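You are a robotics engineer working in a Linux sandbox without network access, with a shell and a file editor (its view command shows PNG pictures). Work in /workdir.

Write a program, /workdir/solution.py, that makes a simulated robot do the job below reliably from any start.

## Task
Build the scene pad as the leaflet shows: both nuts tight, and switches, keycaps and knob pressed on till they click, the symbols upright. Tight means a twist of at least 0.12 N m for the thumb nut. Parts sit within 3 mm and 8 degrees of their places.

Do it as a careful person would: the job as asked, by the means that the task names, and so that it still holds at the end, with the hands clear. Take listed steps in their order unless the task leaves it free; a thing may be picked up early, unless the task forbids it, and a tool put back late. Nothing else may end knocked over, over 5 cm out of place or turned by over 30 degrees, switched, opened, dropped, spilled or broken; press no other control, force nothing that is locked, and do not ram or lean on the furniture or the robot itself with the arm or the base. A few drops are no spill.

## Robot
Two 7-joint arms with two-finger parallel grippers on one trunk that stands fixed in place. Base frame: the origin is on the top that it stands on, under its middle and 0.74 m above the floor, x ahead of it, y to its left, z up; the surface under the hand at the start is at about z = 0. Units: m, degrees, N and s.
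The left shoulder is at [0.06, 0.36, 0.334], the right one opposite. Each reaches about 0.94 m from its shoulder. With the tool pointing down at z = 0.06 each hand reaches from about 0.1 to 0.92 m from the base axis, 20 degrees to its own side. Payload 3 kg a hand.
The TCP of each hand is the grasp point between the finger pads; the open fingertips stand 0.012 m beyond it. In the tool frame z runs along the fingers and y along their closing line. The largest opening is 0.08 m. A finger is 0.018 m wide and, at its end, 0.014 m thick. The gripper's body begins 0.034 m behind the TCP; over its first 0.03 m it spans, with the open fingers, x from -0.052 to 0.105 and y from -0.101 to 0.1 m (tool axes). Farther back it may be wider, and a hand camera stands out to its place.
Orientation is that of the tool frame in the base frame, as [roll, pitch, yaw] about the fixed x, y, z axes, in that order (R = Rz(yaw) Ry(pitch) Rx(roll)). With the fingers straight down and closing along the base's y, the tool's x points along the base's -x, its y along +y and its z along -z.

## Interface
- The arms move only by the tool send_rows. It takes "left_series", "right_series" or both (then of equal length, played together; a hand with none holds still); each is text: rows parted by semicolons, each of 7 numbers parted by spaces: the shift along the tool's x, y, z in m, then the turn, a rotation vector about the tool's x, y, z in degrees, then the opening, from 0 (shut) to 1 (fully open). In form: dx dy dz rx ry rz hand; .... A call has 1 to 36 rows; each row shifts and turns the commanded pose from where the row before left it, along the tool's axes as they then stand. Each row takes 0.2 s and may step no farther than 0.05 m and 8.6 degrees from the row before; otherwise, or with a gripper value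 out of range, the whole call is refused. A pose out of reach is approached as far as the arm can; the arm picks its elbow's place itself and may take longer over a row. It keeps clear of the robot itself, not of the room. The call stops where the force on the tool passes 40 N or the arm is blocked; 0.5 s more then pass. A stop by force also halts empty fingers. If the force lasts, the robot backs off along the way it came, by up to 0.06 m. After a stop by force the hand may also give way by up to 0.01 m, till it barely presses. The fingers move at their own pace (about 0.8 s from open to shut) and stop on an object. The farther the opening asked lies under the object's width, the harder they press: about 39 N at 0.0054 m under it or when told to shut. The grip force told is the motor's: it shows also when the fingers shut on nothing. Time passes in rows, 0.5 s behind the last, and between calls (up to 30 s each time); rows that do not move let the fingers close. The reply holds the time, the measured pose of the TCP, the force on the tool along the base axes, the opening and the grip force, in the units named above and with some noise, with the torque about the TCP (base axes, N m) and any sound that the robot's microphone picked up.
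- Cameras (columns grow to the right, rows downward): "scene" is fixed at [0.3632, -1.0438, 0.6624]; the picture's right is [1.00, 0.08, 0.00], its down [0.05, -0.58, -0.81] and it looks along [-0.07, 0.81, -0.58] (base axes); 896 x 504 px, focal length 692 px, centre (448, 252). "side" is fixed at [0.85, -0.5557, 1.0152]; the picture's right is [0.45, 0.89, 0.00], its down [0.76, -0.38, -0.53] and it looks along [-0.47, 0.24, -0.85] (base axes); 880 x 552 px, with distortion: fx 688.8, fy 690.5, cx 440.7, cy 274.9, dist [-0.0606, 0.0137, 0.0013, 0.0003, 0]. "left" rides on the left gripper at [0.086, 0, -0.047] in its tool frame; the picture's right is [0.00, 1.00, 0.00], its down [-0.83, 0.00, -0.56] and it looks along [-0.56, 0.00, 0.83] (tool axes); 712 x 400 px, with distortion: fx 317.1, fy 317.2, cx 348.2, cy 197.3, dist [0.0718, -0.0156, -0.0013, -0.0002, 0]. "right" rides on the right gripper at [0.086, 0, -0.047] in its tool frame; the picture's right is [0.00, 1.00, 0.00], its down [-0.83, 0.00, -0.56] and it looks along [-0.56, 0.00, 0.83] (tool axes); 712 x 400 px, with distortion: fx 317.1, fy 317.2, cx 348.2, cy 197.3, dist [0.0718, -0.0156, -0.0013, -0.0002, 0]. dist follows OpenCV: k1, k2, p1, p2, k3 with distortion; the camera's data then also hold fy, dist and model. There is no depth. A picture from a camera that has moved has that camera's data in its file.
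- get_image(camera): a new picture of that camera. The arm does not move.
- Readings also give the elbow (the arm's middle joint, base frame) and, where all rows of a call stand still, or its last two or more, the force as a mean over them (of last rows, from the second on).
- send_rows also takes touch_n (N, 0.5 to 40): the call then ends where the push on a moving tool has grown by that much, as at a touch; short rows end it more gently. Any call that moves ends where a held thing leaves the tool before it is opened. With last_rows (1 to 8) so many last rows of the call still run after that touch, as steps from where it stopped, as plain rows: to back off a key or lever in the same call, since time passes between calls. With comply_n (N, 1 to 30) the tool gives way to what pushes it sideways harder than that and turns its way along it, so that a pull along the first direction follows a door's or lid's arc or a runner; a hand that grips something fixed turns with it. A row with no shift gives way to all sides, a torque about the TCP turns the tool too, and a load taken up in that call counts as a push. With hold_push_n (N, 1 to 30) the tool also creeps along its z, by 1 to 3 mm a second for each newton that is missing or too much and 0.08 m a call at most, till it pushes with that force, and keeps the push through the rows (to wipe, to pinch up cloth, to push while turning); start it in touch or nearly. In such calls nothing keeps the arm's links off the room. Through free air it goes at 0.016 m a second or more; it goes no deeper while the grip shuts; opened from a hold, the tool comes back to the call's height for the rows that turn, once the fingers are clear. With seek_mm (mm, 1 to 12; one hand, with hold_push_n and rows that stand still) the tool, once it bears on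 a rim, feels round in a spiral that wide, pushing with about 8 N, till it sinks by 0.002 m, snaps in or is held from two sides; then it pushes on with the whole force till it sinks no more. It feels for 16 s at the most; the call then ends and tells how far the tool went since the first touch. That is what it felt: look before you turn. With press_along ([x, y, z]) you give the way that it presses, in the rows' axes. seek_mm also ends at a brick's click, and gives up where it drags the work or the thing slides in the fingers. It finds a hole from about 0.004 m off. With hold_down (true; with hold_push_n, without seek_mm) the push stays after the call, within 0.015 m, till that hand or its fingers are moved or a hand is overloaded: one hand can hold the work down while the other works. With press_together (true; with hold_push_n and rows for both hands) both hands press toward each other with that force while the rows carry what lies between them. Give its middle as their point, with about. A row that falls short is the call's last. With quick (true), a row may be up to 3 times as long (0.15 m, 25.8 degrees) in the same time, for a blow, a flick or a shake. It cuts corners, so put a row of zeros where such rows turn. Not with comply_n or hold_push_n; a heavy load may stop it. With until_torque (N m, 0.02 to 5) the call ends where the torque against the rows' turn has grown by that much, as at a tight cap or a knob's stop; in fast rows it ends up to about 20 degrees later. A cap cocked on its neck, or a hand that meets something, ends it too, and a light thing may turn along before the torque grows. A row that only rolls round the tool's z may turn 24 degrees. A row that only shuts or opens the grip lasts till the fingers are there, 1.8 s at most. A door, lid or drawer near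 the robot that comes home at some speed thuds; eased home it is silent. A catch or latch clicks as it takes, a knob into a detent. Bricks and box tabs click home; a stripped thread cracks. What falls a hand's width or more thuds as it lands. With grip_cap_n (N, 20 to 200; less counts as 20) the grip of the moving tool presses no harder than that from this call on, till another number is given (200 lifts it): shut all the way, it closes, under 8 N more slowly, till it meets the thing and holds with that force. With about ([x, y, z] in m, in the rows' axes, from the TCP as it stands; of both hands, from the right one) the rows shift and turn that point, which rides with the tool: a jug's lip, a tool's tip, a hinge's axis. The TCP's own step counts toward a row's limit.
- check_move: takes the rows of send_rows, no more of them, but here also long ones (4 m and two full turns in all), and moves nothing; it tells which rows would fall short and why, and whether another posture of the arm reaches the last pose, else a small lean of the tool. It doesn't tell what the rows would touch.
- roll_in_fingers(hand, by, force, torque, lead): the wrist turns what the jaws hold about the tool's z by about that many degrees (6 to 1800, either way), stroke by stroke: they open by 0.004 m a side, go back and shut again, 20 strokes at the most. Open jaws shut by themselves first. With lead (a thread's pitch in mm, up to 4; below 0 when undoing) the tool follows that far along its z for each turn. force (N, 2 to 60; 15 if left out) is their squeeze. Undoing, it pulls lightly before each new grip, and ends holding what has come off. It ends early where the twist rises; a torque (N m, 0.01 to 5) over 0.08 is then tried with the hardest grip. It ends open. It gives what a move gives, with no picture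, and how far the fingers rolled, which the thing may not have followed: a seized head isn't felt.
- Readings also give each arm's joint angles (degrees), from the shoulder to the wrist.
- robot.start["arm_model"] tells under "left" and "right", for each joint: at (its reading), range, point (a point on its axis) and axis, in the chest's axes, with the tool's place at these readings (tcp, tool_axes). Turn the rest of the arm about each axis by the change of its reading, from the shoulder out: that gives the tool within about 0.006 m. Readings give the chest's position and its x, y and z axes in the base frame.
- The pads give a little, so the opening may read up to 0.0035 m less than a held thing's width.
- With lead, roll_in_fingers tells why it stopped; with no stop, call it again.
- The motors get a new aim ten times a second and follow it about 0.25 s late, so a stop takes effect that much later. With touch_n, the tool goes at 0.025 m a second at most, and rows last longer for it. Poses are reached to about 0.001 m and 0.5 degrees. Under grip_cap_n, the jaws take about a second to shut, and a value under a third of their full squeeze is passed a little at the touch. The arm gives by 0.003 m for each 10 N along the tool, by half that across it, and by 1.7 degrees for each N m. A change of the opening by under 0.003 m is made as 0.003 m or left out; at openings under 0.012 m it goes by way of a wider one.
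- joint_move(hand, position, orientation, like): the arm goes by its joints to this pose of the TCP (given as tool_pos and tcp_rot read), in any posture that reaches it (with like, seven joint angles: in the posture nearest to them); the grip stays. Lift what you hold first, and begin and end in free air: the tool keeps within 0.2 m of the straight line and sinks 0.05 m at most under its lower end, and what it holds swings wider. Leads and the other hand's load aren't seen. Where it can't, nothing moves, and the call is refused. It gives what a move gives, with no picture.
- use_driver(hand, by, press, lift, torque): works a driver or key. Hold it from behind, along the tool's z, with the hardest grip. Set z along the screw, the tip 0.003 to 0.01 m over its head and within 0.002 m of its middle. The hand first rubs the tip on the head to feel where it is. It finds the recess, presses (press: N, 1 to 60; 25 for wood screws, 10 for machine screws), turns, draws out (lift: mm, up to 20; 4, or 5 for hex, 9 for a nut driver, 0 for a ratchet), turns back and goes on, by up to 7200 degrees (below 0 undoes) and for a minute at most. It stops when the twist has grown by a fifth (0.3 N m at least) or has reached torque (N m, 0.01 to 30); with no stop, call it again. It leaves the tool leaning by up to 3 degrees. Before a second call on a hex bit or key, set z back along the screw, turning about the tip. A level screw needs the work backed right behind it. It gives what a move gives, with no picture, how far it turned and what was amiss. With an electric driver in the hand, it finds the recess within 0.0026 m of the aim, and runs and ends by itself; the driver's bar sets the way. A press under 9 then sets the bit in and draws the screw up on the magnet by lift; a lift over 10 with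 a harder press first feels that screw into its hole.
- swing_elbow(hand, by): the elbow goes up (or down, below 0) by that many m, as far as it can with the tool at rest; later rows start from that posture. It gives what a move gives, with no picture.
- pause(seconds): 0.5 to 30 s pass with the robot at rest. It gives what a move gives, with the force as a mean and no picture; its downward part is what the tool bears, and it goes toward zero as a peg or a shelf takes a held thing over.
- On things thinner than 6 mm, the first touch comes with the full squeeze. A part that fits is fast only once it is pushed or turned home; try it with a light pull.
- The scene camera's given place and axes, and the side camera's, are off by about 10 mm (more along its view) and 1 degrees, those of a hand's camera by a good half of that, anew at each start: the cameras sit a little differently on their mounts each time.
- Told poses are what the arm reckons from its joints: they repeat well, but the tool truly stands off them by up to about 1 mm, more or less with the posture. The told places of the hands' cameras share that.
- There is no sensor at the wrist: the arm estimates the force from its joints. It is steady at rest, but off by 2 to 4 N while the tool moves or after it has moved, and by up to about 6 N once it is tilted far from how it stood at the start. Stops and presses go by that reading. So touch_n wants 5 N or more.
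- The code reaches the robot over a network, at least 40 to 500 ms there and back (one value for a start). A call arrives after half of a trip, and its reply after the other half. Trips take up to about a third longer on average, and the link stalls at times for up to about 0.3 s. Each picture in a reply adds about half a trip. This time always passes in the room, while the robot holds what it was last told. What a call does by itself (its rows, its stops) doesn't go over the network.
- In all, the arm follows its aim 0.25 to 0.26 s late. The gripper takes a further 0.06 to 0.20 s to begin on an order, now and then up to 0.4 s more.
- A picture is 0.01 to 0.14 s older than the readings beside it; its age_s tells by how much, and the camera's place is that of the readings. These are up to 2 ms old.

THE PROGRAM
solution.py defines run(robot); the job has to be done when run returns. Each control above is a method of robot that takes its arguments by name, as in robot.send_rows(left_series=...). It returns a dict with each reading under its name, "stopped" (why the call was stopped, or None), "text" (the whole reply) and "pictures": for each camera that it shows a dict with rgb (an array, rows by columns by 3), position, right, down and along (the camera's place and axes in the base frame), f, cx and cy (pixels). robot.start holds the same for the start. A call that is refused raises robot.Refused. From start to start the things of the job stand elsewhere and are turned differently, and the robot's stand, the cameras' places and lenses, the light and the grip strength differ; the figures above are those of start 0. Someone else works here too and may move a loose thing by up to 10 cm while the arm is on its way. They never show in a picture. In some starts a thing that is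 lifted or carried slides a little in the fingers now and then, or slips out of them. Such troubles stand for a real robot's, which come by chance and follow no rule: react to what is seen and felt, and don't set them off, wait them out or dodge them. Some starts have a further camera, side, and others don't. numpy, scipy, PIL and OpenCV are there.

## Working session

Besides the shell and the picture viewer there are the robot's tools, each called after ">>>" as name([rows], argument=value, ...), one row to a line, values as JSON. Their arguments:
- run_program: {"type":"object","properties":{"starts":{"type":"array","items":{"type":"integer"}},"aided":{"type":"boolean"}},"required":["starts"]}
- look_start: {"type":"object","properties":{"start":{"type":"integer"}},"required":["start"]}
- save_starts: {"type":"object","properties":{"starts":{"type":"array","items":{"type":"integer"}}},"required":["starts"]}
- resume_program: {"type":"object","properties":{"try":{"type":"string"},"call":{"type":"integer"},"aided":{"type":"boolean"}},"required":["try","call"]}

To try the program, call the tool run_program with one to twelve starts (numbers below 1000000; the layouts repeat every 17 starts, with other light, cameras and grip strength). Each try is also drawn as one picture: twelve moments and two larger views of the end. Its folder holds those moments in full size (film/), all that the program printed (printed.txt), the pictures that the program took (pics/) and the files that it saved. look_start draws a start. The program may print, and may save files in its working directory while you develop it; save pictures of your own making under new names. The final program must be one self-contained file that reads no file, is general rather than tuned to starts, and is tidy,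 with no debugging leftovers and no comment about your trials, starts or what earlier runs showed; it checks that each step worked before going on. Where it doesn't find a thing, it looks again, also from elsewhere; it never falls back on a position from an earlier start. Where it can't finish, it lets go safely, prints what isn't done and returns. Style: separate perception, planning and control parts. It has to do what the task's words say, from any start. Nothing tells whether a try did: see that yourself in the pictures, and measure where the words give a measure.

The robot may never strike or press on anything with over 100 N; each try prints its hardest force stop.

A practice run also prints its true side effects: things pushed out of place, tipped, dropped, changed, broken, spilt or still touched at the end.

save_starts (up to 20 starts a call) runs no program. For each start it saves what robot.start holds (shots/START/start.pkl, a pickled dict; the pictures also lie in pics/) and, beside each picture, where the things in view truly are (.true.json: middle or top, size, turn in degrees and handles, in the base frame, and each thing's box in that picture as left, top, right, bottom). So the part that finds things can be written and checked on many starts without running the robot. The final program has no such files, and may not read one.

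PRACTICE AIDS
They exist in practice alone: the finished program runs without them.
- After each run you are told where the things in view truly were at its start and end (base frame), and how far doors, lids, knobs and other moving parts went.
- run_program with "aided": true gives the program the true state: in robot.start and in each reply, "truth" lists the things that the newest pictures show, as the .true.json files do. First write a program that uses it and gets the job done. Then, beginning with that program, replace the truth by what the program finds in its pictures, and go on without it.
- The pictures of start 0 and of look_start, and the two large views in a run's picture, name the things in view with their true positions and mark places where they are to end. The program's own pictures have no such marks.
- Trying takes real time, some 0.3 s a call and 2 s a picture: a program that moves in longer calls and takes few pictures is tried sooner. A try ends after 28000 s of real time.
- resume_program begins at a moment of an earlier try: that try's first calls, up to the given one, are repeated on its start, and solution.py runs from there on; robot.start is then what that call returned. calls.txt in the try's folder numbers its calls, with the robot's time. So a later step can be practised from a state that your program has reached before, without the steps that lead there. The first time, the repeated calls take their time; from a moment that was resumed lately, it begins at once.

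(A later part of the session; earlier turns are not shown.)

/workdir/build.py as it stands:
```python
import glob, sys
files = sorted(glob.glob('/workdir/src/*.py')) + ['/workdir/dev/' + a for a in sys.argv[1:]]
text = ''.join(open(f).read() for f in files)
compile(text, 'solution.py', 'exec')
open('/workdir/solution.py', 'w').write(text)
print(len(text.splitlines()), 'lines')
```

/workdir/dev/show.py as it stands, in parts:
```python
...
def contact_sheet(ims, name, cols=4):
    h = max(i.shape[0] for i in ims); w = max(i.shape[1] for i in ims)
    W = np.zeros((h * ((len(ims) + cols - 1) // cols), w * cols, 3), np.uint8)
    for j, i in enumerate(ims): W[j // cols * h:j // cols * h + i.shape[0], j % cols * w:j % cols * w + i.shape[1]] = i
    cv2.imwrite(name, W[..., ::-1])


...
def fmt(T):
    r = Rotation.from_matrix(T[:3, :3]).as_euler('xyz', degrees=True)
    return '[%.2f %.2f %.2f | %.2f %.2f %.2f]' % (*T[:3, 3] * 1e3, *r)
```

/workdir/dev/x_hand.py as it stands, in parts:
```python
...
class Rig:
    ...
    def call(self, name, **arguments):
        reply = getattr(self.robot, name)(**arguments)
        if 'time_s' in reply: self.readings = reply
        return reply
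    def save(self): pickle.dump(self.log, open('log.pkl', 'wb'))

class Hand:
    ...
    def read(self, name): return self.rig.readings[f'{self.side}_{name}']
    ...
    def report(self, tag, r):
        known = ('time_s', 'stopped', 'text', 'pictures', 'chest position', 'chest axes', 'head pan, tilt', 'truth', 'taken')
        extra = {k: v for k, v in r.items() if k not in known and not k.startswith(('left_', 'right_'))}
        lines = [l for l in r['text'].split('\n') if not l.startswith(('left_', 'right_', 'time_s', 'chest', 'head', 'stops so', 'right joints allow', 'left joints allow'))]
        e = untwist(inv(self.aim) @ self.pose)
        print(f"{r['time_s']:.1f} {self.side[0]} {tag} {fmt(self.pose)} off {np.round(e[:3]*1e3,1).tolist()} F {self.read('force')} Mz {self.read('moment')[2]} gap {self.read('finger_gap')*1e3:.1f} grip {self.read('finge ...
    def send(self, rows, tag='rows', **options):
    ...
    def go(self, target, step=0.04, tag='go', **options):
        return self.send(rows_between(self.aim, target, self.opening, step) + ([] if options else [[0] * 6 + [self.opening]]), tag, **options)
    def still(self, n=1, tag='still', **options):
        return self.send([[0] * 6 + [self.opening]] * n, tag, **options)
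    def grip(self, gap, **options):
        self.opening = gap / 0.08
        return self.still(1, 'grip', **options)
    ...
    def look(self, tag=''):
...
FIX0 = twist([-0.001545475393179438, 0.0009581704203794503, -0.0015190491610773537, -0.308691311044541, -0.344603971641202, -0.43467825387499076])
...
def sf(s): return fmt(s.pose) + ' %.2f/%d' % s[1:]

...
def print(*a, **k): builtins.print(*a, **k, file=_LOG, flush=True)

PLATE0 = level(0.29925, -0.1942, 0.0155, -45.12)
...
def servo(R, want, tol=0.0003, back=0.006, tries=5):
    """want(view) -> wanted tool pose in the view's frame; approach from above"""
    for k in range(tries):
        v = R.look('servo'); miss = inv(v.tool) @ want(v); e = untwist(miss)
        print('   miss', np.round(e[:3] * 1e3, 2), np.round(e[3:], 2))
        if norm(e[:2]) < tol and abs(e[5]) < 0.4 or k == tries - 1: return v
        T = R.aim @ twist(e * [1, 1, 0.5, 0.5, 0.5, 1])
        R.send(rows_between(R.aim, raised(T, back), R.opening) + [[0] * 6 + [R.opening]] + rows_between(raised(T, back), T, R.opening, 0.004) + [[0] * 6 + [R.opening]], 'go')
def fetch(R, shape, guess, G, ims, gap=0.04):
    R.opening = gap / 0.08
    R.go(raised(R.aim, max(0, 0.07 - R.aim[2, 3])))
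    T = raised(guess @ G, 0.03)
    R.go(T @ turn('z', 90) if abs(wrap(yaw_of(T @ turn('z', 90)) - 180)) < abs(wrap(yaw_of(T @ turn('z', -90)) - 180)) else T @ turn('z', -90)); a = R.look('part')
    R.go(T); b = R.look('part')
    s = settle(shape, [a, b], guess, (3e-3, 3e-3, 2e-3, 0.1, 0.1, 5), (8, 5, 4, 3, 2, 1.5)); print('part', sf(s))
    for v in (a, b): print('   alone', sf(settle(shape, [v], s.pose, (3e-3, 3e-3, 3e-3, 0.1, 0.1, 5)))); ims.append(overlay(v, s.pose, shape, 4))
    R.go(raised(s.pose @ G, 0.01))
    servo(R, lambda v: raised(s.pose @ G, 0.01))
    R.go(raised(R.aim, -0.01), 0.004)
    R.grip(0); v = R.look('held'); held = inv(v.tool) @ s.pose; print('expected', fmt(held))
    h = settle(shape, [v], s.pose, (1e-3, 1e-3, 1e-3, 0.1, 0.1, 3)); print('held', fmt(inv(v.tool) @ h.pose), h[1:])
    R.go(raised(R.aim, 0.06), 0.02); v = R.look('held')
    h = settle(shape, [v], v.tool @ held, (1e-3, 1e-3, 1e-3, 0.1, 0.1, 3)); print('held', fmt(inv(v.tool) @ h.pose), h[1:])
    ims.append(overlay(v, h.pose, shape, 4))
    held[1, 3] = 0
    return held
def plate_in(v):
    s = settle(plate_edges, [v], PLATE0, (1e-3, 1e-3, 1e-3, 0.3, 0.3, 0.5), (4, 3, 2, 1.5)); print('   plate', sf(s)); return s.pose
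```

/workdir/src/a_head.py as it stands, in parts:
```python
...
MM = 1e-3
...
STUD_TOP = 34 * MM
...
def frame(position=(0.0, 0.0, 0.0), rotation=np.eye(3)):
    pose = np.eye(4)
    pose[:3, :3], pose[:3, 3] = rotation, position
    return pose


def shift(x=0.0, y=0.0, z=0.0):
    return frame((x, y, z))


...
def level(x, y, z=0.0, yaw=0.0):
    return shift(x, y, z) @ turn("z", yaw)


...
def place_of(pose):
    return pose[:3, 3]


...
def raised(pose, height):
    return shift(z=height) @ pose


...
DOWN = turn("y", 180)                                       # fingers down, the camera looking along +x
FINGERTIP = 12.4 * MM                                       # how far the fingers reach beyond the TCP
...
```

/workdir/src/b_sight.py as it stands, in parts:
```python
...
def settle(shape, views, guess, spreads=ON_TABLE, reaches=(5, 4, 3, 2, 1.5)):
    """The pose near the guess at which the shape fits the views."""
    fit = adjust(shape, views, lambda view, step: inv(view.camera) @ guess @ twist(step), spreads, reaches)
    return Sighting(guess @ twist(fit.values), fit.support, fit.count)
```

>>> resume_program(try="runs/010_start0", call=62)

```text
start 0: the program ran to its end; ended at 134 s after 31 calls; force stops 1, the hardest at 40 N; side effects: none; picture: runs/011_start0/film.png
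truly, at the start (base frame, m): scene pad board middle [0.399, -0.084, 0.012], turned -39.0 degrees; switch plate middle [0.204, 0.007, 0.015], turned -23.0 degrees; thumb nut middle [0.428, -0.256, 0.006], turned 136.0 degrees; thumb nut middle [0.505, -0.188, 0.006], turned 92.0 degrees; key switch middle [0.317, -0.329, 0.008], turned -54.0 degrees; key switch middle [0.395, -0.42, 0.008], turned 49.0 degrees; key switch middle [0.464, -0.313, 0.008], turned 138.0 degrees; key switch middle [0.433, -0.211, 0.008], turned -68.0 degrees; key switch middle [0.258, -0.416, 0.008], turned 111.0 degrees; key switch middle [0.223, -0.282, 0.008], turned 42.0 degrees; record keycap middle [0.217, -0.465, 0.005], turned -7.0 degrees; play keycap middle [0.55, -0.365, 0.005], turned 21.0 degrees; pause keycap middle [0.492, -0.407, 0.005], turned -6.0 degrees; stop keycap middle [0.399, -0.285, 0.005], turned 77.0 degrees; plus keycap middle [0.347, -0.402, 0.005], turned 143.0 degrees; minus keycap middle [0.555, -0.211, 0.005], turned 10.0 degrees
truly, at the end (base frame, m): scene pad board middle [0.301, -0.194, 0.024], turned -45.0 degrees; switch plate middle [0.3, -0.194, 0.018], turned -45.0 degrees; thumb nut middle [0.362, -0.226, 0.029], turned 149.0 degrees; thumb nut middle [0.505, -0.188, 0.006], turned 92.0 degrees; key switch middle [0.317, -0.329, 0.008], turned -54.0 degrees; key switch middle [0.395, -0.42, 0.008], turned 49.0 degrees; key switch middle [0.464, -0.313, 0.008], turned 138.0 degrees; key switch middle [0.433, -0.211, 0.008], turned -68.0 degrees; key switch middle [0.258, -0.416, 0.008], turned 111.0 degrees; key switch middle [0.223, -0.282, 0.008], turned 42.0 degrees; record keycap middle [0.217, -0.465, 0.005], turned -7.0 degrees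; play keycap middle [0.55, -0.365, 0.005], turned 21.0 degrees; pause keycap middle [0.492, -0.407, 0.005], turned -6.0 degrees; stop keycap middle [0.406, -0.282, 0.005], turned 77.0 degrees; plus keycap middle [0.347, -0.402, 0.005], turned 143.0 degrees; minus keycap middle [0.555, -0.211, 0.005], turned 10.0 degrees
```

```bash
cd /workdir; cut -c1-600 runs/011_start0/log.txt
```

```text
part [428.22 -255.42 -0.42 | -0.00 0.01 -48.68] 0.75/72
   alone [429.10 -254.46 -1.80 | -0.01 0.01 -47.56] 0.94/36
   alone [429.67 -256.80 -2.21 | -0.01 0.01 -49.05] 0.97/36
   miss [-0.58  0.9   0.46] [ 0.11  0.09 -0.3 ]
   miss [0.43 0.2  0.49] [0.11 0.12 0.22]
   miss [-0.08 -0.36  0.26] [-0.27 -0.17  0.2 ]
   miss [-0.13 -0.06  0.2 ] [ 0.13  0.13 -0.3 ]
99.8 r grip [429.10 -256.10 20.30 | 180.00 0.10 131.20] off [-0.8, -0.5, -5.9] F [-3.8, -1.2, 15.8] Mz 0.06 gap 16.6 grip 38.7 
expected [0.90 0.50 20.74 | 179.95 -0.02 179.83]
held [0.34 0.47 21.43 | 179.96 -0.03 179.83] (np.float64(0.88), 25)
held [0.31 0.50 21.47 | 179.96 -0.03 179.83] (np.float64(0.64), 25)
   plate [299.66 -193.81 15.65 | -0.06 0.10 -45.11] 0.89/83
   miss [-0.56  1.45  0.81] [ 0.03 -0.19 -0.04]
   plate [299.54 -193.71 15.36 | -0.02 0.06 -45.14] 0.88/83
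   miss [0.37 0.33 0.72] [-0.   -0.24 -0.03]
   plate [299.78 -193.63 15.58 | -0.04 0.09 -45.12] 0.90/83
   miss [-0.16 -0.08  0.59] [ 0.04  0.22 -0.04]
111.6 r go [359.00 -234.50 54.60 | 180.00 0.20 134.90] off [0.3, 0.1, -16.7] F [0.1, 0.2, 0.7] Mz 0.24 gap 16.6 grip 39.3 stopped in row 7 (right hand): the force on the tool changed by as much as was asked
      nut z 33.85
130.6 r roll [358.50 -234.50 51.10 | -179.80 0.10 -105.60] off [0.4, -0.4, 3.5] F [-0.2, 0.2, -0.7] Mz 0.22 gap 0.0 grip 0.1 fingers rolled: 60.0 / strokes: 1 / stopped: the grip shut on nothing
      nut z 30.36
133.1 r roll [358.50 -234.50 51.10 | -179.80 0.10 -105.60] off [-0.0, -0.0, 0.0] F [-0.4, 0.3, -0.5] Mz 0.23 gap 0.0 grip 0.1 fingers rolled: 0.0 / strokes: 0 / stopped: the jaws are shut, and hold nothing
      nut z 30.36
```

View /workdir/runs/011_start0/x.png

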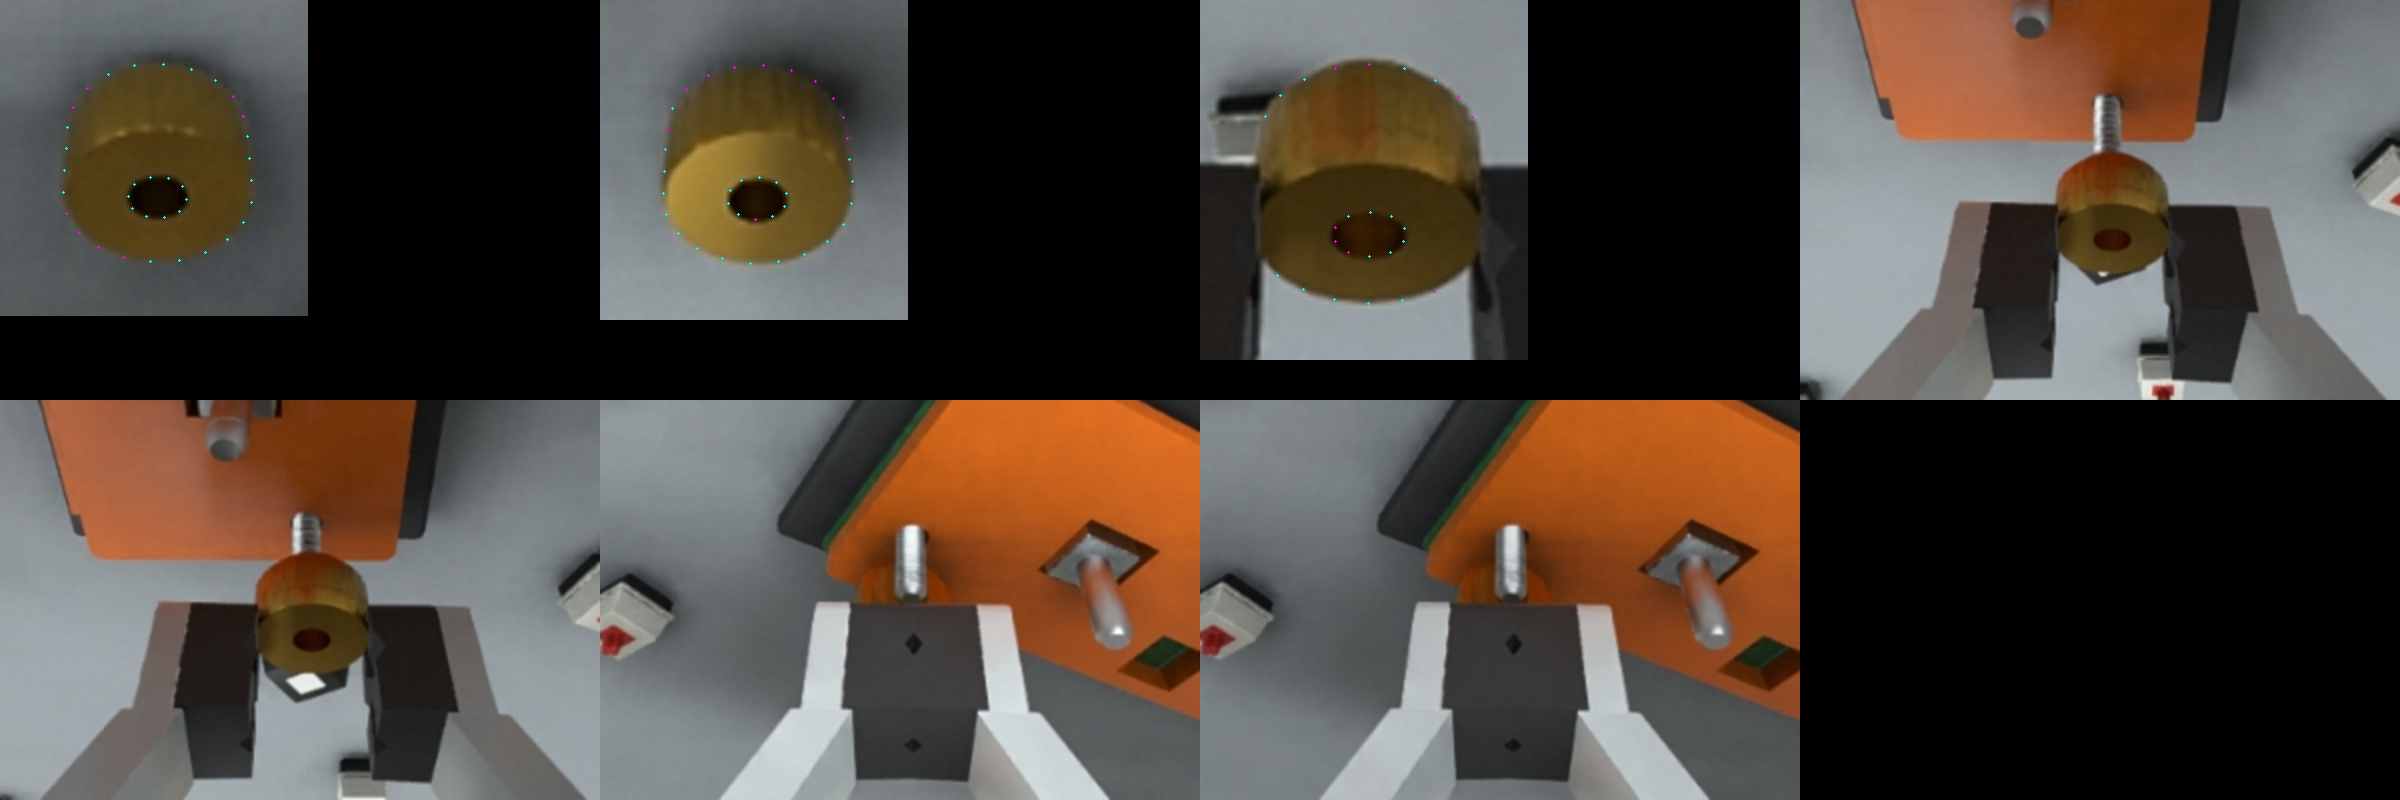

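```bash
cd /workdir; python - <<'E'
s=open('dev/x_hand.py').read()
s=s.replace("    held[1, 3] = 0\n","    held[1, 3] = (inv(v.tool) @ h.pose)[1, 3]\n")
s=s.replace("gap=0.04)","gap=0.03)")
s=s.replace("def plate_in(v):","def crop(R): return cv2.resize(R.look().rgb[220:400, 250:450].astype(np.uint8), None, fx=2, fy=2)\ndef plate_in(v):")
open('dev/x_hand.py','w').write(s)
E
cat > dev/x5.py <<'E'

def run(robot):
    rig = Rig(robot); R = rig.right; R.fix = FIX0; ims = []
    G = shift(z=FINGERTIP + 3 * MM) @ DOWN
    held = fetch(R, nut_edges, level(0.505, -0.188, 0, -10), G, ims)
    held = frame(place_of(held), inv(G)[:3, :3]); print(fmt(held))
    ims = []
    at = shift(0.07, 0.012, STUD_TOP - 0.0156 + 0.004)
    R.go(raised(PLATE0 @ at @ inv(held), 0.02)); R.go(PLATE0 @ at @ inv(held), 0.005)
    v = servo(R, lambda v: plate_in(v) @ at @ inv(held)); ims.append(crop(R))
    def z(): print('      nut z %.2f' % ((R.pose @ held)[2, 3] * 1e3))
    R.go(raised(R.aim, -0.02), 0.001, touch_n=5); z()
    ims.append(crop(R))
    R.still(2, 'seek', hold_push_n=8, seek_mm=2); z()
    ims.append(crop(R))
    R.send([[0, 0, 0, 0, 0, 10, 0]] * 9, 'turn', hold_push_n=5); z()
    ims.append(crop(R))
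    for k in range(2):
        r = rig.call('roll_in_fingers', hand='right', by=720, lead=0.8, torque=0.2); R.report('roll', r); R.aim = R.pose; z()
        ims.append(crop(R))
    contact_sheet(ims, 'x.png', 3)
    rig.save()
E
python build.py show.py x_hand.py x5.py
```

```text
679 lines
```

>>> resume_program(try="runs/010_start0", call=62)

```text
start 0: the program ran to its end; ended at 239 s after 42 calls; force stops 0; side effects: none; picture: runs/012_start0/film.png
truly, at the start (base frame, m): scene pad board middle [0.399, -0.084, 0.012], turned -39.0 degrees; switch plate middle [0.204, 0.007, 0.015], turned -23.0 degrees; thumb nut middle [0.428, -0.256, 0.006], turned 136.0 degrees; thumb nut middle [0.505, -0.188, 0.006], turned 92.0 degrees; key switch middle [0.317, -0.329, 0.008], turned -54.0 degrees; key switch middle [0.395, -0.42, 0.008], turned 49.0 degrees; key switch middle [0.464, -0.313, 0.008], turned 138.0 degrees; key switch middle [0.433, -0.211, 0.008], turned -68.0 degrees; key switch middle [0.258, -0.416, 0.008], turned 111.0 degrees; key switch middle [0.223, -0.282, 0.008], turned 42.0 degrees; record keycap middle [0.217, -0.465, 0.005], turned -7.0 degrees; play keycap middle [0.55, -0.365, 0.005], turned 21.0 degrees; pause keycap middle [0.492, -0.407, 0.005], turned -6.0 degrees; stop keycap middle [0.399, -0.285, 0.005], turned 77.0 degrees; plus keycap middle [0.347, -0.402, 0.005], turned 143.0 degrees; minus keycap middle [0.555, -0.211, 0.005], turned 10.0 degrees
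truly, at the end (base frame, m): scene pad board middle [0.298, -0.194, 0.024], turned -46.0 degrees; switch plate middle [0.297, -0.194, 0.018], turned -46.0 degrees; thumb nut middle [0.428, -0.256, 0.006], turned 136.0 degrees; thumb nut middle [0.354, -0.237, 0.027], turned -30.0 degrees; key switch middle [0.317, -0.329, 0.008], turned -54.0 degrees; key switch middle [0.395, -0.42, 0.008], turned 49.0 degrees; key switch middle [0.464, -0.313, 0.008], turned 138.0 degrees; key switch middle [0.433, -0.211, 0.008], turned -68.0 degrees; key switch middle [0.258, -0.416, 0.008], turned 111.0 degrees; key switch middle [0.223, -0.282, 0.008], turned 42.0 degrees; record keycap middle [0.217, -0.465, 0.005], turned -7.0 degrees; play keycap middle [0.55, -0.365, 0.005], turned 21.0 degrees; pause keycap middle [0.492, -0.407, 0.005], turned -6.0 degrees; stop keycap middle [0.399, -0.285, 0.005], turned 77.0 degrees; plus keycap middle [0.347, -0.402, 0.005], turned 143.0 degrees; minus keycap middle [0.555, -0.211, 0.005], turned 10.0 degrees
```

```bash
cd /workdir; cut -c1-600 runs/012_start0/log.txt
```

```text
part [504.77 -188.43 -0.09 | -0.00 0.00 -13.60] 0.69/72
   alone [504.95 -186.89 -1.76 | -0.00 0.00 -12.98] 0.94/36
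   alone [506.68 -188.75 -2.04 | -0.00 0.01 -13.69] 0.92/36
   miss [-0.96  0.6   0.79] [0.18 0.07 0.07]
   miss [0.5  0.23 0.59] [0.19 0.07 0.08]
   miss [ 0.35 -0.48  0.3 ] [ 0.16  0.08 -0.44]
   miss [-0.26  0.4   0.42] [-0.47 -0.24  0.07]
   miss [0.06 0.05 0.12] [0.17 0.09 0.07]
102.8 r grip [505.40 -187.50 15.40 | 179.90 0.10 166.50] off [-0.0, 0.3, -1.1] F [-0.3, -0.1, -0.2] Mz 0.24 gap 16.6 grip 39.1 
expected [-0.10 -0.31 15.30 | 179.81 -0.08 -179.90]
held [-0.27 0.33 15.56 | 179.81 -0.09 -179.90] (np.float64(0.7391304347826086), 23)
held [-0.32 0.30 15.57 | 179.81 -0.08 -179.90] (np.float64(0.6086956521739131), 23)
[-0.10 0.30 15.30 | 180.00 0.00 180.00]
   plate [299.72 -193.72 15.47 | -0.05 0.04 -45.12] 0.92/85
   miss [-0.59  1.77  0.88] [ 0.2   0.03 -0.16]
   plate [299.85 -193.90 15.49 | -0.11 0.06 -45.14] 0.69/80
   miss [ 0.01 -0.54  1.3 ] [ 0.25  0.05 -0.12]
   plate [299.82 -193.79 15.57 | -0.02 0.06 -45.14] 0.89/84
   miss [ 0.67  0.29 -0.38] [-0.06 -0.13  0.2 ]
   plate [299.61 -193.86 15.67 | -0.03 0.18 -45.07] 0.68/85
   miss [-0.57 -0.33  0.18] [-0.04 -0.01  0.19]
   plate [299.47 -193.76 15.56 | -0.03 0.15 -45.07] 0.73/85
   miss [ 0.13  0.61 -0.22] [-0.06 -0.02 -0.31]
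121.0 r go [357.90 -235.10 40.50 | -179.90 -0.10 134.70] off [0.0, -0.2, -8.3] F [-0.7, 0.0, -0.5] Mz 0.2 gap 16.6 grip 39.1 stopped in row 14 (right hand): the force on the tool changed by as much as was asked
      nut z 25.20
128.9 r seek [354.60 -236.80 40.20 | -179.90 0.00 134.40] off [1.1, -3.5, 0.3] F [-1.0, -0.6, 0.6] Mz 0.05 gap 16.6 grip 38.9 the right tool went since the first touch: [-0.0034, -0.0016, -0.0004] / stopped in row 2 (right hand): it sank and bears again, or is held from two sides; the commanded pose is now the measured one
      nut z 24.90
131.8 r turn [355.00 -236.70 40.00 | 179.90 0.10 44.50] off [0.4, 0.2, 0.2] F [2.8, -3.4, 2.0] Mz 0.16 gap 16.6 grip 39.4 
      nut z 24.71
189.0 r roll [354.40 -236.60 39.90 | 179.70 -0.30 -135.30] off [-0.4, -0.5, 0.1] F [0.1, 0.5, 0.7] Mz 0.15 gap 28.1 grip 0.1 fingers rolled: 720.0 / strokes: 6
      nut z 24.61
238.5 r roll [354.00 -236.80 38.90 | 180.00 -0.40 -135.80] off [0.4, 0.1, 1.0] F [0.1, 0.8, -0.6] Mz 0.09 gap 28.1 grip 0.1 fingers rolled: 720.0 / strokes: 6
      nut z 23.60
```

View /workdir/runs/012_start0/x.png

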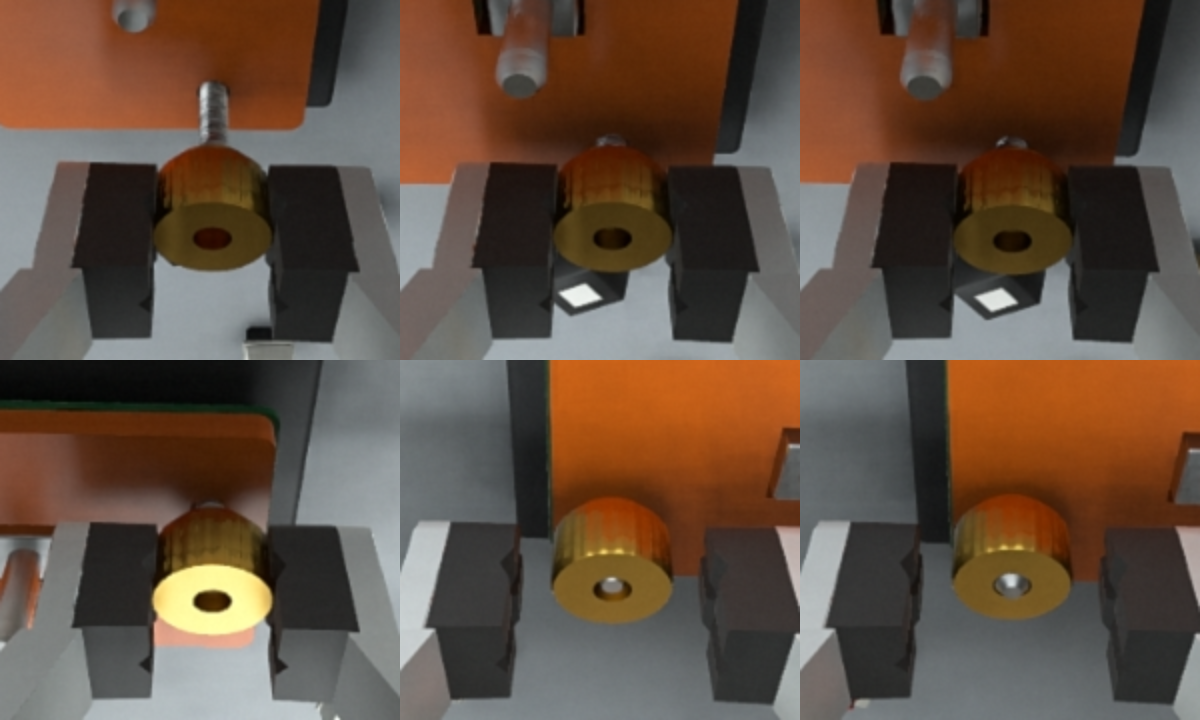

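```bash
cd /workdir; tail -4 runs/012_start0/calls.txt; cat > dev/x6.py <<'E'

def run(robot):
    global PLATE0
    rig = Rig(robot); R = rig.right; R.fix = FIX0; ims = []
    PLATE0 = level(0.2968, -0.194, 0.0155, -46)
    def pl():
        global PLATE0
        v = R.look(); s = settle(plate_edges, [v], PLATE0, (3e-3, 3e-3, 1e-3, 0.3, 0.3, 5), (25, 15, 10, 6, 4, 3, 2, 1.5)); print('   plate', sf(s)); PLATE0 = s.pose
        ims.append(v.rgb.astype(np.uint8))
    pl()
    for k in range(2):
        r = rig.call('roll_in_fingers', hand='right', by=720, lead=0.8, torque=0.2); R.report('roll', r); R.aim = R.pose
        print(r['text'][-600:])
        pl()
    contact_sheet(ims, 'x.png', 2)
    rig.save()
E
python build.py show.py x_hand.py x6.py
```

```text
101 189.0 s roll_in_fingers
102 189.2 s get_image
103 238.5 s roll_in_fingers
104 238.7 s get_image
673 lines
```

>>> resume_program(try="runs/012_start0", call=103)

```text
start 0: the program ran to its end; ended at 368 s after 5 calls; force stops 0; side effects: none; picture: runs/013_start0/film.png
truly, at the start (base frame, m): scene pad board middle [0.399, -0.084, 0.012], turned -39.0 degrees; switch plate middle [0.204, 0.007, 0.015], turned -23.0 degrees; thumb nut middle [0.428, -0.256, 0.006], turned 136.0 degrees; thumb nut middle [0.505, -0.188, 0.006], turned 92.0 degrees; key switch middle [0.317, -0.329, 0.008], turned -54.0 degrees; key switch middle [0.395, -0.42, 0.008], turned 49.0 degrees; key switch middle [0.464, -0.313, 0.008], turned 138.0 degrees; key switch middle [0.433, -0.211, 0.008], turned -68.0 degrees; key switch middle [0.258, -0.416, 0.008], turned 111.0 degrees; key switch middle [0.223, -0.282, 0.008], turned 42.0 degrees; record keycap middle [0.217, -0.465, 0.005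], turned -7.0 degrees; play keycap middle [0.55, -0.365, 0.005], turned 21.0 degrees; pause keycap middle [0.492, -0.407, 0.005], turned -6.0 degrees; stop keycap middle [0.399, -0.285, 0.005], turned 77.0 degrees; plus keycap middle [0.347, -0.402, 0.005], turned 143.0 degrees; minus keycap middle [0.555, -0.211, 0.005], turned 10.0 degrees
truly, at the end (base frame, m): scene pad board middle [0.298, -0.194, 0.024], turned -46.0 degrees; switch plate middle [0.297, -0.194, 0.018], turned -46.0 degrees; thumb nut middle [0.428, -0.256, 0.006], turned 136.0 degrees; thumb nut middle [0.354, -0.236, 0.026], turned 50.0 degrees; key switch middle [0.317, -0.329, 0.008], turned -54.0 degrees; key switch middle [0.395, -0.42, 0.008], turned 49.0 degrees; key switch middle [0.464, -0.313, 0.008], turned 138.0 degrees; key switch middle [0.433, -0.211, 0.008], turned -68.0 degrees; key switch middle [0.258, -0.416, 0.008], turned 111.0 degrees; key switch middle [0.223, -0.282, 0.008], turned 42.0 degrees; record keycap middle [0.217, -0.465, 0.005], turned -7.0 degrees; play keycap middle [0.55, -0.365, 0.005], turned 21.0 degrees; pause keycap middle [0.492, -0.407, 0.005], turned -6.0 degrees; stop keycap middle [0.399, -0.285, 0.005], turned 77.0 degrees; plus keycap middle [0.347, -0.402, 0.005], turned 143.0 degrees; minus keycap middle [0.555, -0.211, 0.005], turned 10.0 degrees
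```

```bash
cd /workdir; cut -c1-400 runs/013_start0/log.txt | grep -v "^left\|^chest\|^head\|^right_"
```

```text
   plate [296.32 -193.72 15.83 | 0.18 0.06 -46.54] 0.88/107
301.1 r roll [354.40 -235.50 38.40 | -179.50 -0.10 -135.60] off [-1.1, 0.6, 0.6] F [-0.5, 0.6, -0.2] Mz -0.01 gap 28.1 grip 0.1 fingers rolled: 720.0 / strokes: 7
oint angles: [29.6, 16.7, -2.4, 84.2, 1.1, 79.0, 26.8]
stops so far: 2, the hardest at 40 N
fingers rolled: 720.0
strokes: 7
   plate [296.26 -193.71 15.70 | 0.17 0.11 -46.53] 0.88/104
367.5 r roll [354.00 -236.30 38.20 | -179.50 0.10 -135.50] off [0.8, -0.3, 0.2] F [-0.2, -0.1, -0.9] Mz 0.04 gap 28.1 grip 0.1 fingers rolled: 720.0 / strokes: 8
joint angles: [29.5, 16.7, -2.4, 84.2, 1.1, 79.0, 26.8]
stops so far: 2, the hardest at 40 N
fingers rolled: 720.0
strokes: 8
   plate [296.40 -193.58 15.50 | 0.16 0.14 -46.44] 0.88/104
```

View /workdir/runs/013_start0/x.png

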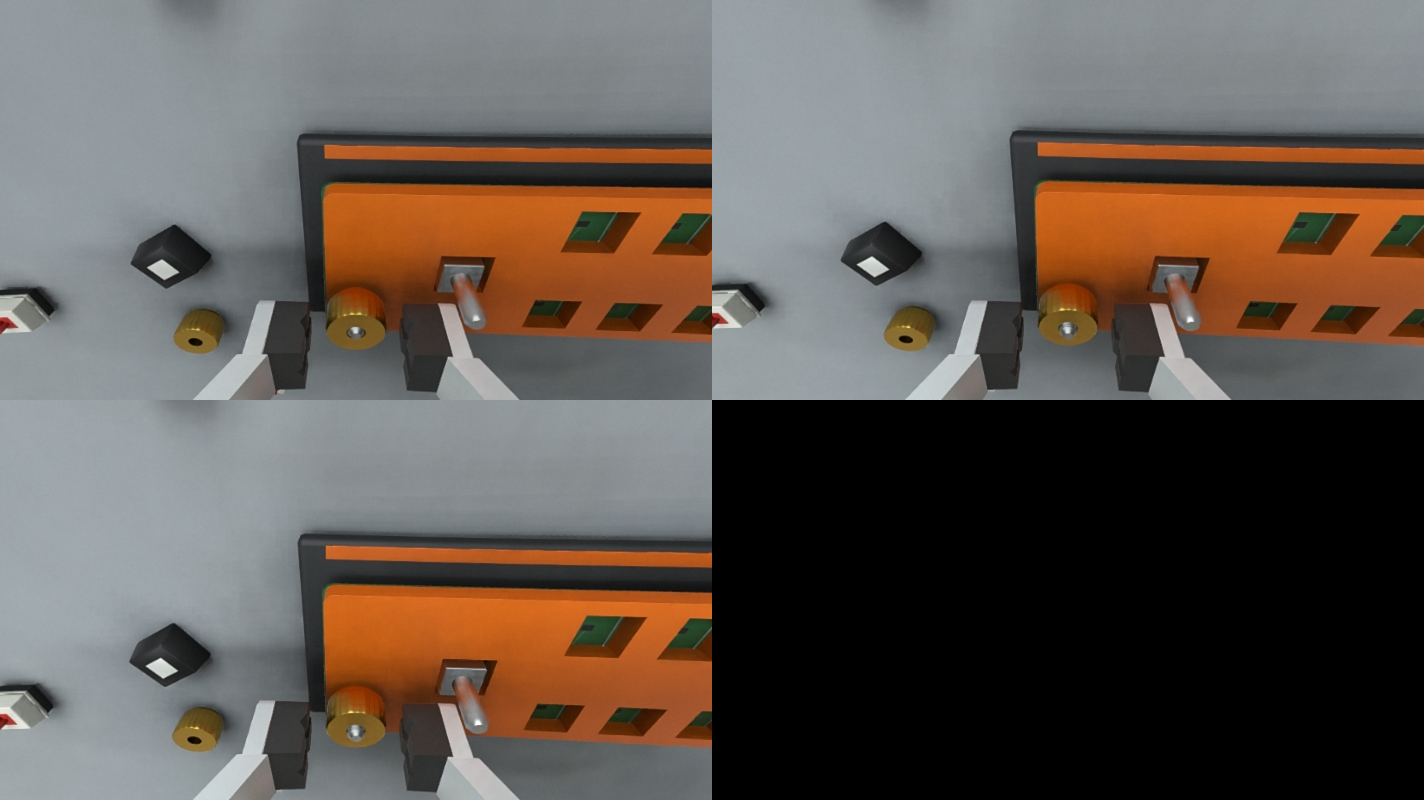

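```bash
cd /workdir; cat >> dev/x_hand.py <<'E'
def truth(R, *names):
    r = R.rig.call('get_image', camera=R.side)
    print('      truth', [(t['name'], t['centre'], t['yaw'], t['tilt'], {k: v for k, v in t.items() if k not in ('name', 'centre', 'yaw', 'tilt', 'size', 'box', 'foot_top_z')}) for t in r.get('truth', []) if any(n in t['name'] for n in names) and norm(np.array(t['centre'][:2]) - place_of(PLATE0)[:2]) < 0.085])
E
cat > dev/x6.py <<'E'

def run(robot):
    global PLATE0
    rig = Rig(robot); R = rig.right; R.fix = FIX0; ims = []
    truth(R, 'nut', 'plate')
    for k in range(3):
        R.send([[0, 0, 0, 0, 0, -22, R.opening]] * 8 + [[0] * 6 + [R.opening]], 'back')
        R.grip(0)
        for j in range(8):
            R.send([[0, 0, 0, 0, 0, 11, 0]] * 2 + [[0] * 7] * 2, 'turn')
            if j % 2: truth(R, 'nut', 'plate')
        R.grip(0.026)
E
python build.py show.py x_hand.py x6.py
```

```text
672 lines
```

>>> resume_program(try="runs/012_start0", call=103, aided=true)

```text
start 0: the program ran to its end; ended at 295 s after 46 calls; force stops 0; side effects: none; picture: runs/014_start0/film.png
truly, at the start (base frame, m): scene pad board middle [0.399, -0.084, 0.012], turned -39.0 degrees; switch plate middle [0.204, 0.007, 0.015], turned -23.0 degrees; thumb nut middle [0.428, -0.256, 0.006], turned 136.0 degrees; thumb nut middle [0.505, -0.188, 0.006], turned 92.0 degrees; key switch middle [0.317, -0.329, 0.008], turned -54.0 degrees; key switch middle [0.395, -0.42, 0.008], turned 49.0 degrees; key switch middle [0.464, -0.313, 0.008], turned 138.0 degrees; key switch middle [0.433, -0.211, 0.008], turned -68.0 degrees; key switch middle [0.258, -0.416, 0.008], turned 111.0 degrees; key switch middle [0.223, -0.282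, 0.008], turned 42.0 degrees; record keycap middle [0.217, -0.465, 0.005], turned -7.0 degrees; play keycap middle [0.55, -0.365, 0.005], turned 21.0 degrees; pause keycap middle [0.492, -0.407, 0.005], turned -6.0 degrees; stop keycap middle [0.399, -0.285, 0.005], turned 77.0 degrees; plus keycap middle [0.347, -0.402, 0.005], turned 143.0 degrees; minus keycap middle [0.555, -0.211, 0.005], turned 10.0 degrees
truly, at the end (base frame, m): scene pad board middle [0.298, -0.194, 0.024], turned -46.0 degrees; switch plate middle [0.296, -0.194, 0.018], turned -46.0 degrees; thumb nut middle [0.428, -0.256, 0.006], turned 136.0 degrees; thumb nut middle [0.354, -0.236, 0.026], turned 165.0 degrees; key switch middle [0.317, -0.329, 0.008], turned -54.0 degrees; key switch middle [0.395, -0.42, 0.008], turned 49.0 degrees; key switch middle [0.464, -0.313, 0.008], turned 138.0 degrees; key switch middle [0.433, -0.211, 0.008], turned -68.0 degrees; key switch middle [0.258, -0.416, 0.008], turned 111.0 degrees; key switch middle [0.223, -0.282, 0.008], turned 42.0 degrees; record keycap middle [0.217, -0.465, 0.005], turned -7.0 degrees; play keycap middle [0.55, -0.365, 0.005], turned 21.0 degrees; pause keycap middle [0.492, -0.407, 0.005], turned -6.0 degrees; stop keycap middle [0.399, -0.285, 0.005], turned 77.0 degrees; plus keycap middle [0.347, -0.402, 0.005], turned 143.0 degrees; minus keycap middle [0.555, -0.211, 0.005], turned 10.0 degrees
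```

```bash
cd /workdir; cut -c1-300 runs/014_start0/log.txt | sed 's/off \[[^]]*\]//'
```

```text
      truth [('switch plate', [0.297, -0.194, 0.018], -46.0, 0, {}), ('thumb nut', [0.354, -0.237, 0.027], -30.0, 0, {})]
242.1 r back [354.20 -235.70 40.70 | 179.10 0.80 25.70]  F [-1.0, 0.3, -1.0] Mz 0.02 gap 28.1 grip 0.0 right hand out of reach, approached as far as the arm can: row 8 (row 8: joint 3, 7 at its end (1 is at the shoulder); short by 0.002 m and 15.0 degrees)
243.4 r grip [354.20 -235.80 40.90 | 179.20 0.80 25.60]  F [-1.7, 0.7, 0.6] Mz 0.04 gap 16.6 grip 38.8 
244.9 r turn [354.10 -235.90 40.80 | 179.20 0.40 3.70]  F [0.5, 0.6, 1.3] Mz 0.04 gap 16.6 grip 39.2 
246.4 r turn [354.00 -236.00 40.80 | 179.20 0.00 -18.20]  F [1.0, 1.2, -0.7] Mz 0.0 gap 16.6 grip 38.7 
      truth [('switch plate', [0.296, -0.194, 0.018], -46.0, 0, {}), ('thumb nut', [0.354, -0.236, 0.027], -73.0, 0, {})]
248.3 r turn [353.90 -236.00 40.80 | 179.30 -0.50 -40.30]  F [0.7, 0.4, -0.6] Mz -0.01 gap 16.6 grip 38.8 
249.8 r turn [354.00 -236.00 40.70 | 179.30 -0.50 -62.40]  F [-1.3, 1.4, 0.4] Mz -0.02 gap 16.6 grip 39.7 
      truth [('switch plate', [0.296, -0.194, 0.018], -46.0, 0, {}), ('thumb nut', [0.354, -0.236, 0.027], -117.0, 0, {})]
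251.6 r turn [354.00 -235.90 40.70 | 179.60 -0.80 -84.40]  F [-0.6, -0.8, 1.9] Mz 0.06 gap 16.6 grip 38.8 
253.2 r turn [354.10 -236.00 40.60 | 179.60 -0.70 -106.20]  F [-0.8, -0.1, 0.9] Mz 0.11 gap 16.6 grip 38.9 
      truth [('switch plate', [0.296, -0.194, 0.018], -46.0, 0, {}), ('thumb nut', [0.354, -0.236, 0.027], -161.0, 0, {})]
255.0 r turn [354.10 -236.00 40.60 | -179.90 -0.70 -128.30]  F [-0.4, 1.1, 0.7] Mz 0.02 gap 16.6 grip 38.8 
256.5 r turn [354.20 -236.00 40.50 | -179.60 -0.90 -150.60]  F [-0.6, 0.5, -0.8] Mz 0.14 gap 16.6 grip 39.2 
      truth [('switch plate', [0.296, -0.194, 0.018], -46.0, 0, {}), ('thumb nut', [0.354, -0.236, 0.027], 156.0, 0, {})]
258.0 r grip [354.20 -236.00 40.50 | -179.60 -0.90 -150.50]  F [-0.4, 0.7, -1.0] Mz 0.15 gap 26.6 grip 0.0 
260.7 r back [354.10 -235.80 41.00 | 179.40 0.50 25.80]  F [0.0, 1.3, -0.7] Mz 0.03 gap 26.6 grip 0.1 
261.8 r grip [354.20 -235.70 41.10 | 179.30 0.50 25.70]  F [0.6, 1.2, -0.5] Mz -0.03 gap 16.6 grip 38.8 
263.3 r turn [354.30 -235.90 41.10 | 179.20 0.40 3.60]  F [-0.1, 0.6, 1.8] Mz 0.08 gap 16.6 grip 39.1 
264.8 r turn [354.00 -236.10 41.10 | 179.20 0.00 -18.40]  F [0.3, 0.1, 0.3] Mz 0.07 gap 16.6 grip 38.6 
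      truth [('switch plate', [0.296, -0.194, 0.018], -46.0, 0, {}), ('thumb nut', [0.353, -0.236, 0.027], 112.0, 0, {})]
266.7 r turn [354.00 -236.20 41.10 | 179.20 -0.20 -40.40]  F [-1.4, 1.2, -0.4] Mz 0.11 gap 16.6 grip 38.7 
268.2 r turn [353.90 -236.20 41.00 | 179.50 -0.40 -62.50]  F [-4.0, 0.3, 0.5] Mz 0.19 gap 16.6 grip 39.2 
      truth [('switch plate', [0.296, -0.194, 0.018], -46.0, 0, {}), ('thumb nut', [0.354, -0.236, 0.027], 69.0, 0, {})]
270.0 r turn [354.00 -236.10 41.00 | 179.50 -0.60 -84.40]  F [-0.1, 1.0, 0.5] Mz 0.14 gap 16.6 grip 38.5 
271.5 r turn [354.00 -236.00 40.90 | 179.80 -0.90 -106.40]  F [-0.4, -0.9, -0.1] Mz 0.07 gap 16.6 grip 39.3 
      truth [('switch plate', [0.296, -0.193, 0.018], -46.0, 0, {}), ('thumb nut', [0.354, -0.236, 0.027], 25.0, 0, {})]
273.3 r turn [353.90 -236.00 40.90 | -179.90 -0.90 -128.40]  F [0.9, 0.5, 1.6] Mz 0.12 gap 16.6 grip 39.3 
274.9 r turn [353.90 -235.90 40.80 | -179.50 -0.90 -150.60]  F [-4.2, 0.8, 0.5] Mz 0.18 gap 16.6 grip 38.6 
      truth [('switch plate', [0.296, -0.193, 0.018], -46.0, 0, {}), ('thumb nut', [0.354, -0.236, 0.027], -18.0, 0, {})]
276.3 r grip [354.40 -235.80 40.90 | -179.50 -0.80 -150.60]  F [-0.5, 0.2, -0.2] Mz 0.21 gap 26.3 grip 0.0 
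279.0 r back [354.20 -236.10 41.10 | 179.40 0.50 25.70]  F [-0.1, -0.1, -0.6] Mz 0.15 gap 26.3 grip 0.1 
280.3 r grip [354.30 -235.90 41.10 | 179.40 0.50 25.60]  F [-0.3, 1.0, -1.0] Mz 0.1 gap 16.6 grip 39.6 
281.8 r turn [354.10 -236.10 41.10 | 179.40 0.20 3.60]  F [-1.0, 1.6, -1.1] Mz -0.02 gap 16.6 grip 38.6 
283.3 r turn [353.90 -236.30 41.00 | 179.20 0.00 -18.40]  F [-0.6, 0.5, -0.4] Mz 0.09 gap 16.6 grip 39.8 
      truth [('switch plate', [0.296, -0.194, 0.018], -46.0, 0, {}), ('thumb nut', [0.354, -0.236, 0.027], -63.0, 0, {})]
285.2 r turn [353.80 -236.30 41.00 | 179.20 -0.50 -40.20]  F [-0.6, 0.6, -0.3] Mz -0.14 gap 16.6 grip 38.6 
286.7 r turn [353.90 -236.30 41.00 | 179.30 -0.40 -62.50]  F [-3.1, -0.9, 0.0] Mz -0.13 gap 16.6 grip 39.1 
      truth [('switch plate', [0.296, -0.194, 0.018], -46.0, 0, {}), ('thumb nut', [0.354, -0.236, 0.026], -107.0, 0, {})]
288.5 r turn [354.30 -236.00 40.90 | 179.50 -0.90 -84.60]  F [-0.1, 0.3, 0.4] Mz 0.17 gap 16.6 grip 39.0 
290.0 r turn [354.20 -236.00 40.80 | 179.90 -1.20 -106.50]  F [-1.3, -0.8, -0.7] Mz 0.14 gap 16.6 grip 39.0 
      truth [('switch plate', [0.296, -0.194, 0.018], -46.0, 0, {}), ('thumb nut', [0.354, -0.236, 0.026], -151.0, 0, {})]
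291.9 r turn [354.20 -236.00 40.80 | -179.90 -0.80 -128.50]  F [0.9, 1.5, 0.2] Mz 0.01 gap 16.6 grip 38.6 
293.4 r turn [354.10 -236.00 40.70 | -179.60 -0.80 -150.50]  F [-0.6, 0.8, -0.7] Mz -0.01 gap 16.6 grip 39.2 
      truth [('switch plate', [0.296, -0.194, 0.018], -46.0, 0, {}), ('thumb nut', [0.354, -0.236, 0.026], 165.0, 0, {})]
294.8 r grip [354.10 -236.00 40.70 | -179.60 -0.80 -150.50]  F [-0.1, 0.4, -0.5] Mz -0.02 gap 26.3 grip 0.1 
```

```bash
cd /workdir; tail -2 runs/014_start0/calls.txt; cat > dev/x6.py <<'E'

def run(robot):
    global PLATE0
    rig = Rig(robot); R = rig.right; R.fix = FIX0; ims = []
    for k in range(2):
        R.send([[0, 0, 0, 0, 0, -22, R.opening]] * 8 + [[0] * 6 + [R.opening]], 'back')
        R.grip(0)
        for j in range(8):
            R.send([[0, 0, 0, 0, 0, 11, 0]] * 2 + [[0] * 7] * 4, 'turn')
            print('      ', {k: v for k, v in rig.readings.items() if 'mean' in k}, [rig.call('pause', seconds=0.5)['right_moment'][2] for _ in range(4)])
            truth(R, 'nut', 'plate')
        R.grip(0.026)
E
python build.py show.py x_hand.py x6.py
```

```text
148 293.6 s get_image
149 294.8 s send_rows
672 lines
```

>>> resume_program(try="runs/014_start0", call=149, aided=true)

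```text
start 0: the program ran to its end; ended at 418 s after 102 calls; force stops 0; side effects: none; picture: runs/015_start0/film.png
truly, at the start (base frame, m): scene pad board middle [0.399, -0.084, 0.012], turned -39.0 degrees; switch plate middle [0.204, 0.007, 0.015], turned -23.0 degrees; thumb nut middle [0.428, -0.256, 0.006], turned 136.0 degrees; thumb nut middle [0.505, -0.188, 0.006], turned 92.0 degrees; key switch middle [0.317, -0.329, 0.008], turned -54.0 degrees; key switch middle [0.395, -0.42, 0.008], turned 49.0 degrees; key switch middle [0.464, -0.313, 0.008], turned 138.0 degrees; key switch middle [0.433, -0.211, 0.008], turned -68.0 degrees; key switch middle [0.258, -0.416, 0.008], turned 111.0 degrees; key switch middle [0.223, -0.282, 0.008], turned 42.0 degrees; record keycap middle [0.217, -0.465, 0.005], turned -7.0 degrees; play keycap middle [0.55, -0.365, 0.005], turned 21.0 degrees; pause keycap middle [0.492, -0.407, 0.005], turned -6.0 degrees; stop keycap middle [0.399, -0.285, 0.005], turned 77.0 degrees; plus keycap middle [0.347, -0.402, 0.005], turned 143.0 degrees; minus keycap middle [0.555, -0.211, 0.005], turned 10.0 degrees
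truly, at the end (base frame, m): scene pad board middle [0.298, -0.194, 0.024], turned -47.0 degrees; switch plate middle [0.296, -0.194, 0.018], turned -46.0 degrees; thumb nut middle [0.428, -0.256, 0.006], turned 136.0 degrees; thumb nut middle [0.354, -0.237, 0.026], turned 39.0 degrees; key switch middle [0.317, -0.329, 0.008], turned -54.0 degrees; key switch middle [0.395, -0.42, 0.008], turned 49.0 degrees; key switch middle [0.464, -0.313, 0.008], turned 138.0 degrees; key switch middle [0.433, -0.211, 0.008], turned -68.0 degrees; key switch middle [0.258, -0.416, 0.008], turned 111.0 degrees; key switch middle [0.223, -0.282, 0.008], turned 42.0 degrees; record keycap middle [0.217, -0.465, 0.005], turned -7.0 degrees; play keycap middle [0.55, -0.365, 0.005], turned 21.0 degrees; pause keycap middle [0.492, -0.407, 0.005], turned -6.0 degrees; stop keycap middle [0.399, -0.285, 0.005], turned 77.0 degrees; plus keycap middle [0.347, -0.402, 0.005], turned 143.0 degrees; minus keycap middle [0.555, -0.211, 0.005], turned 10.0 degrees
```

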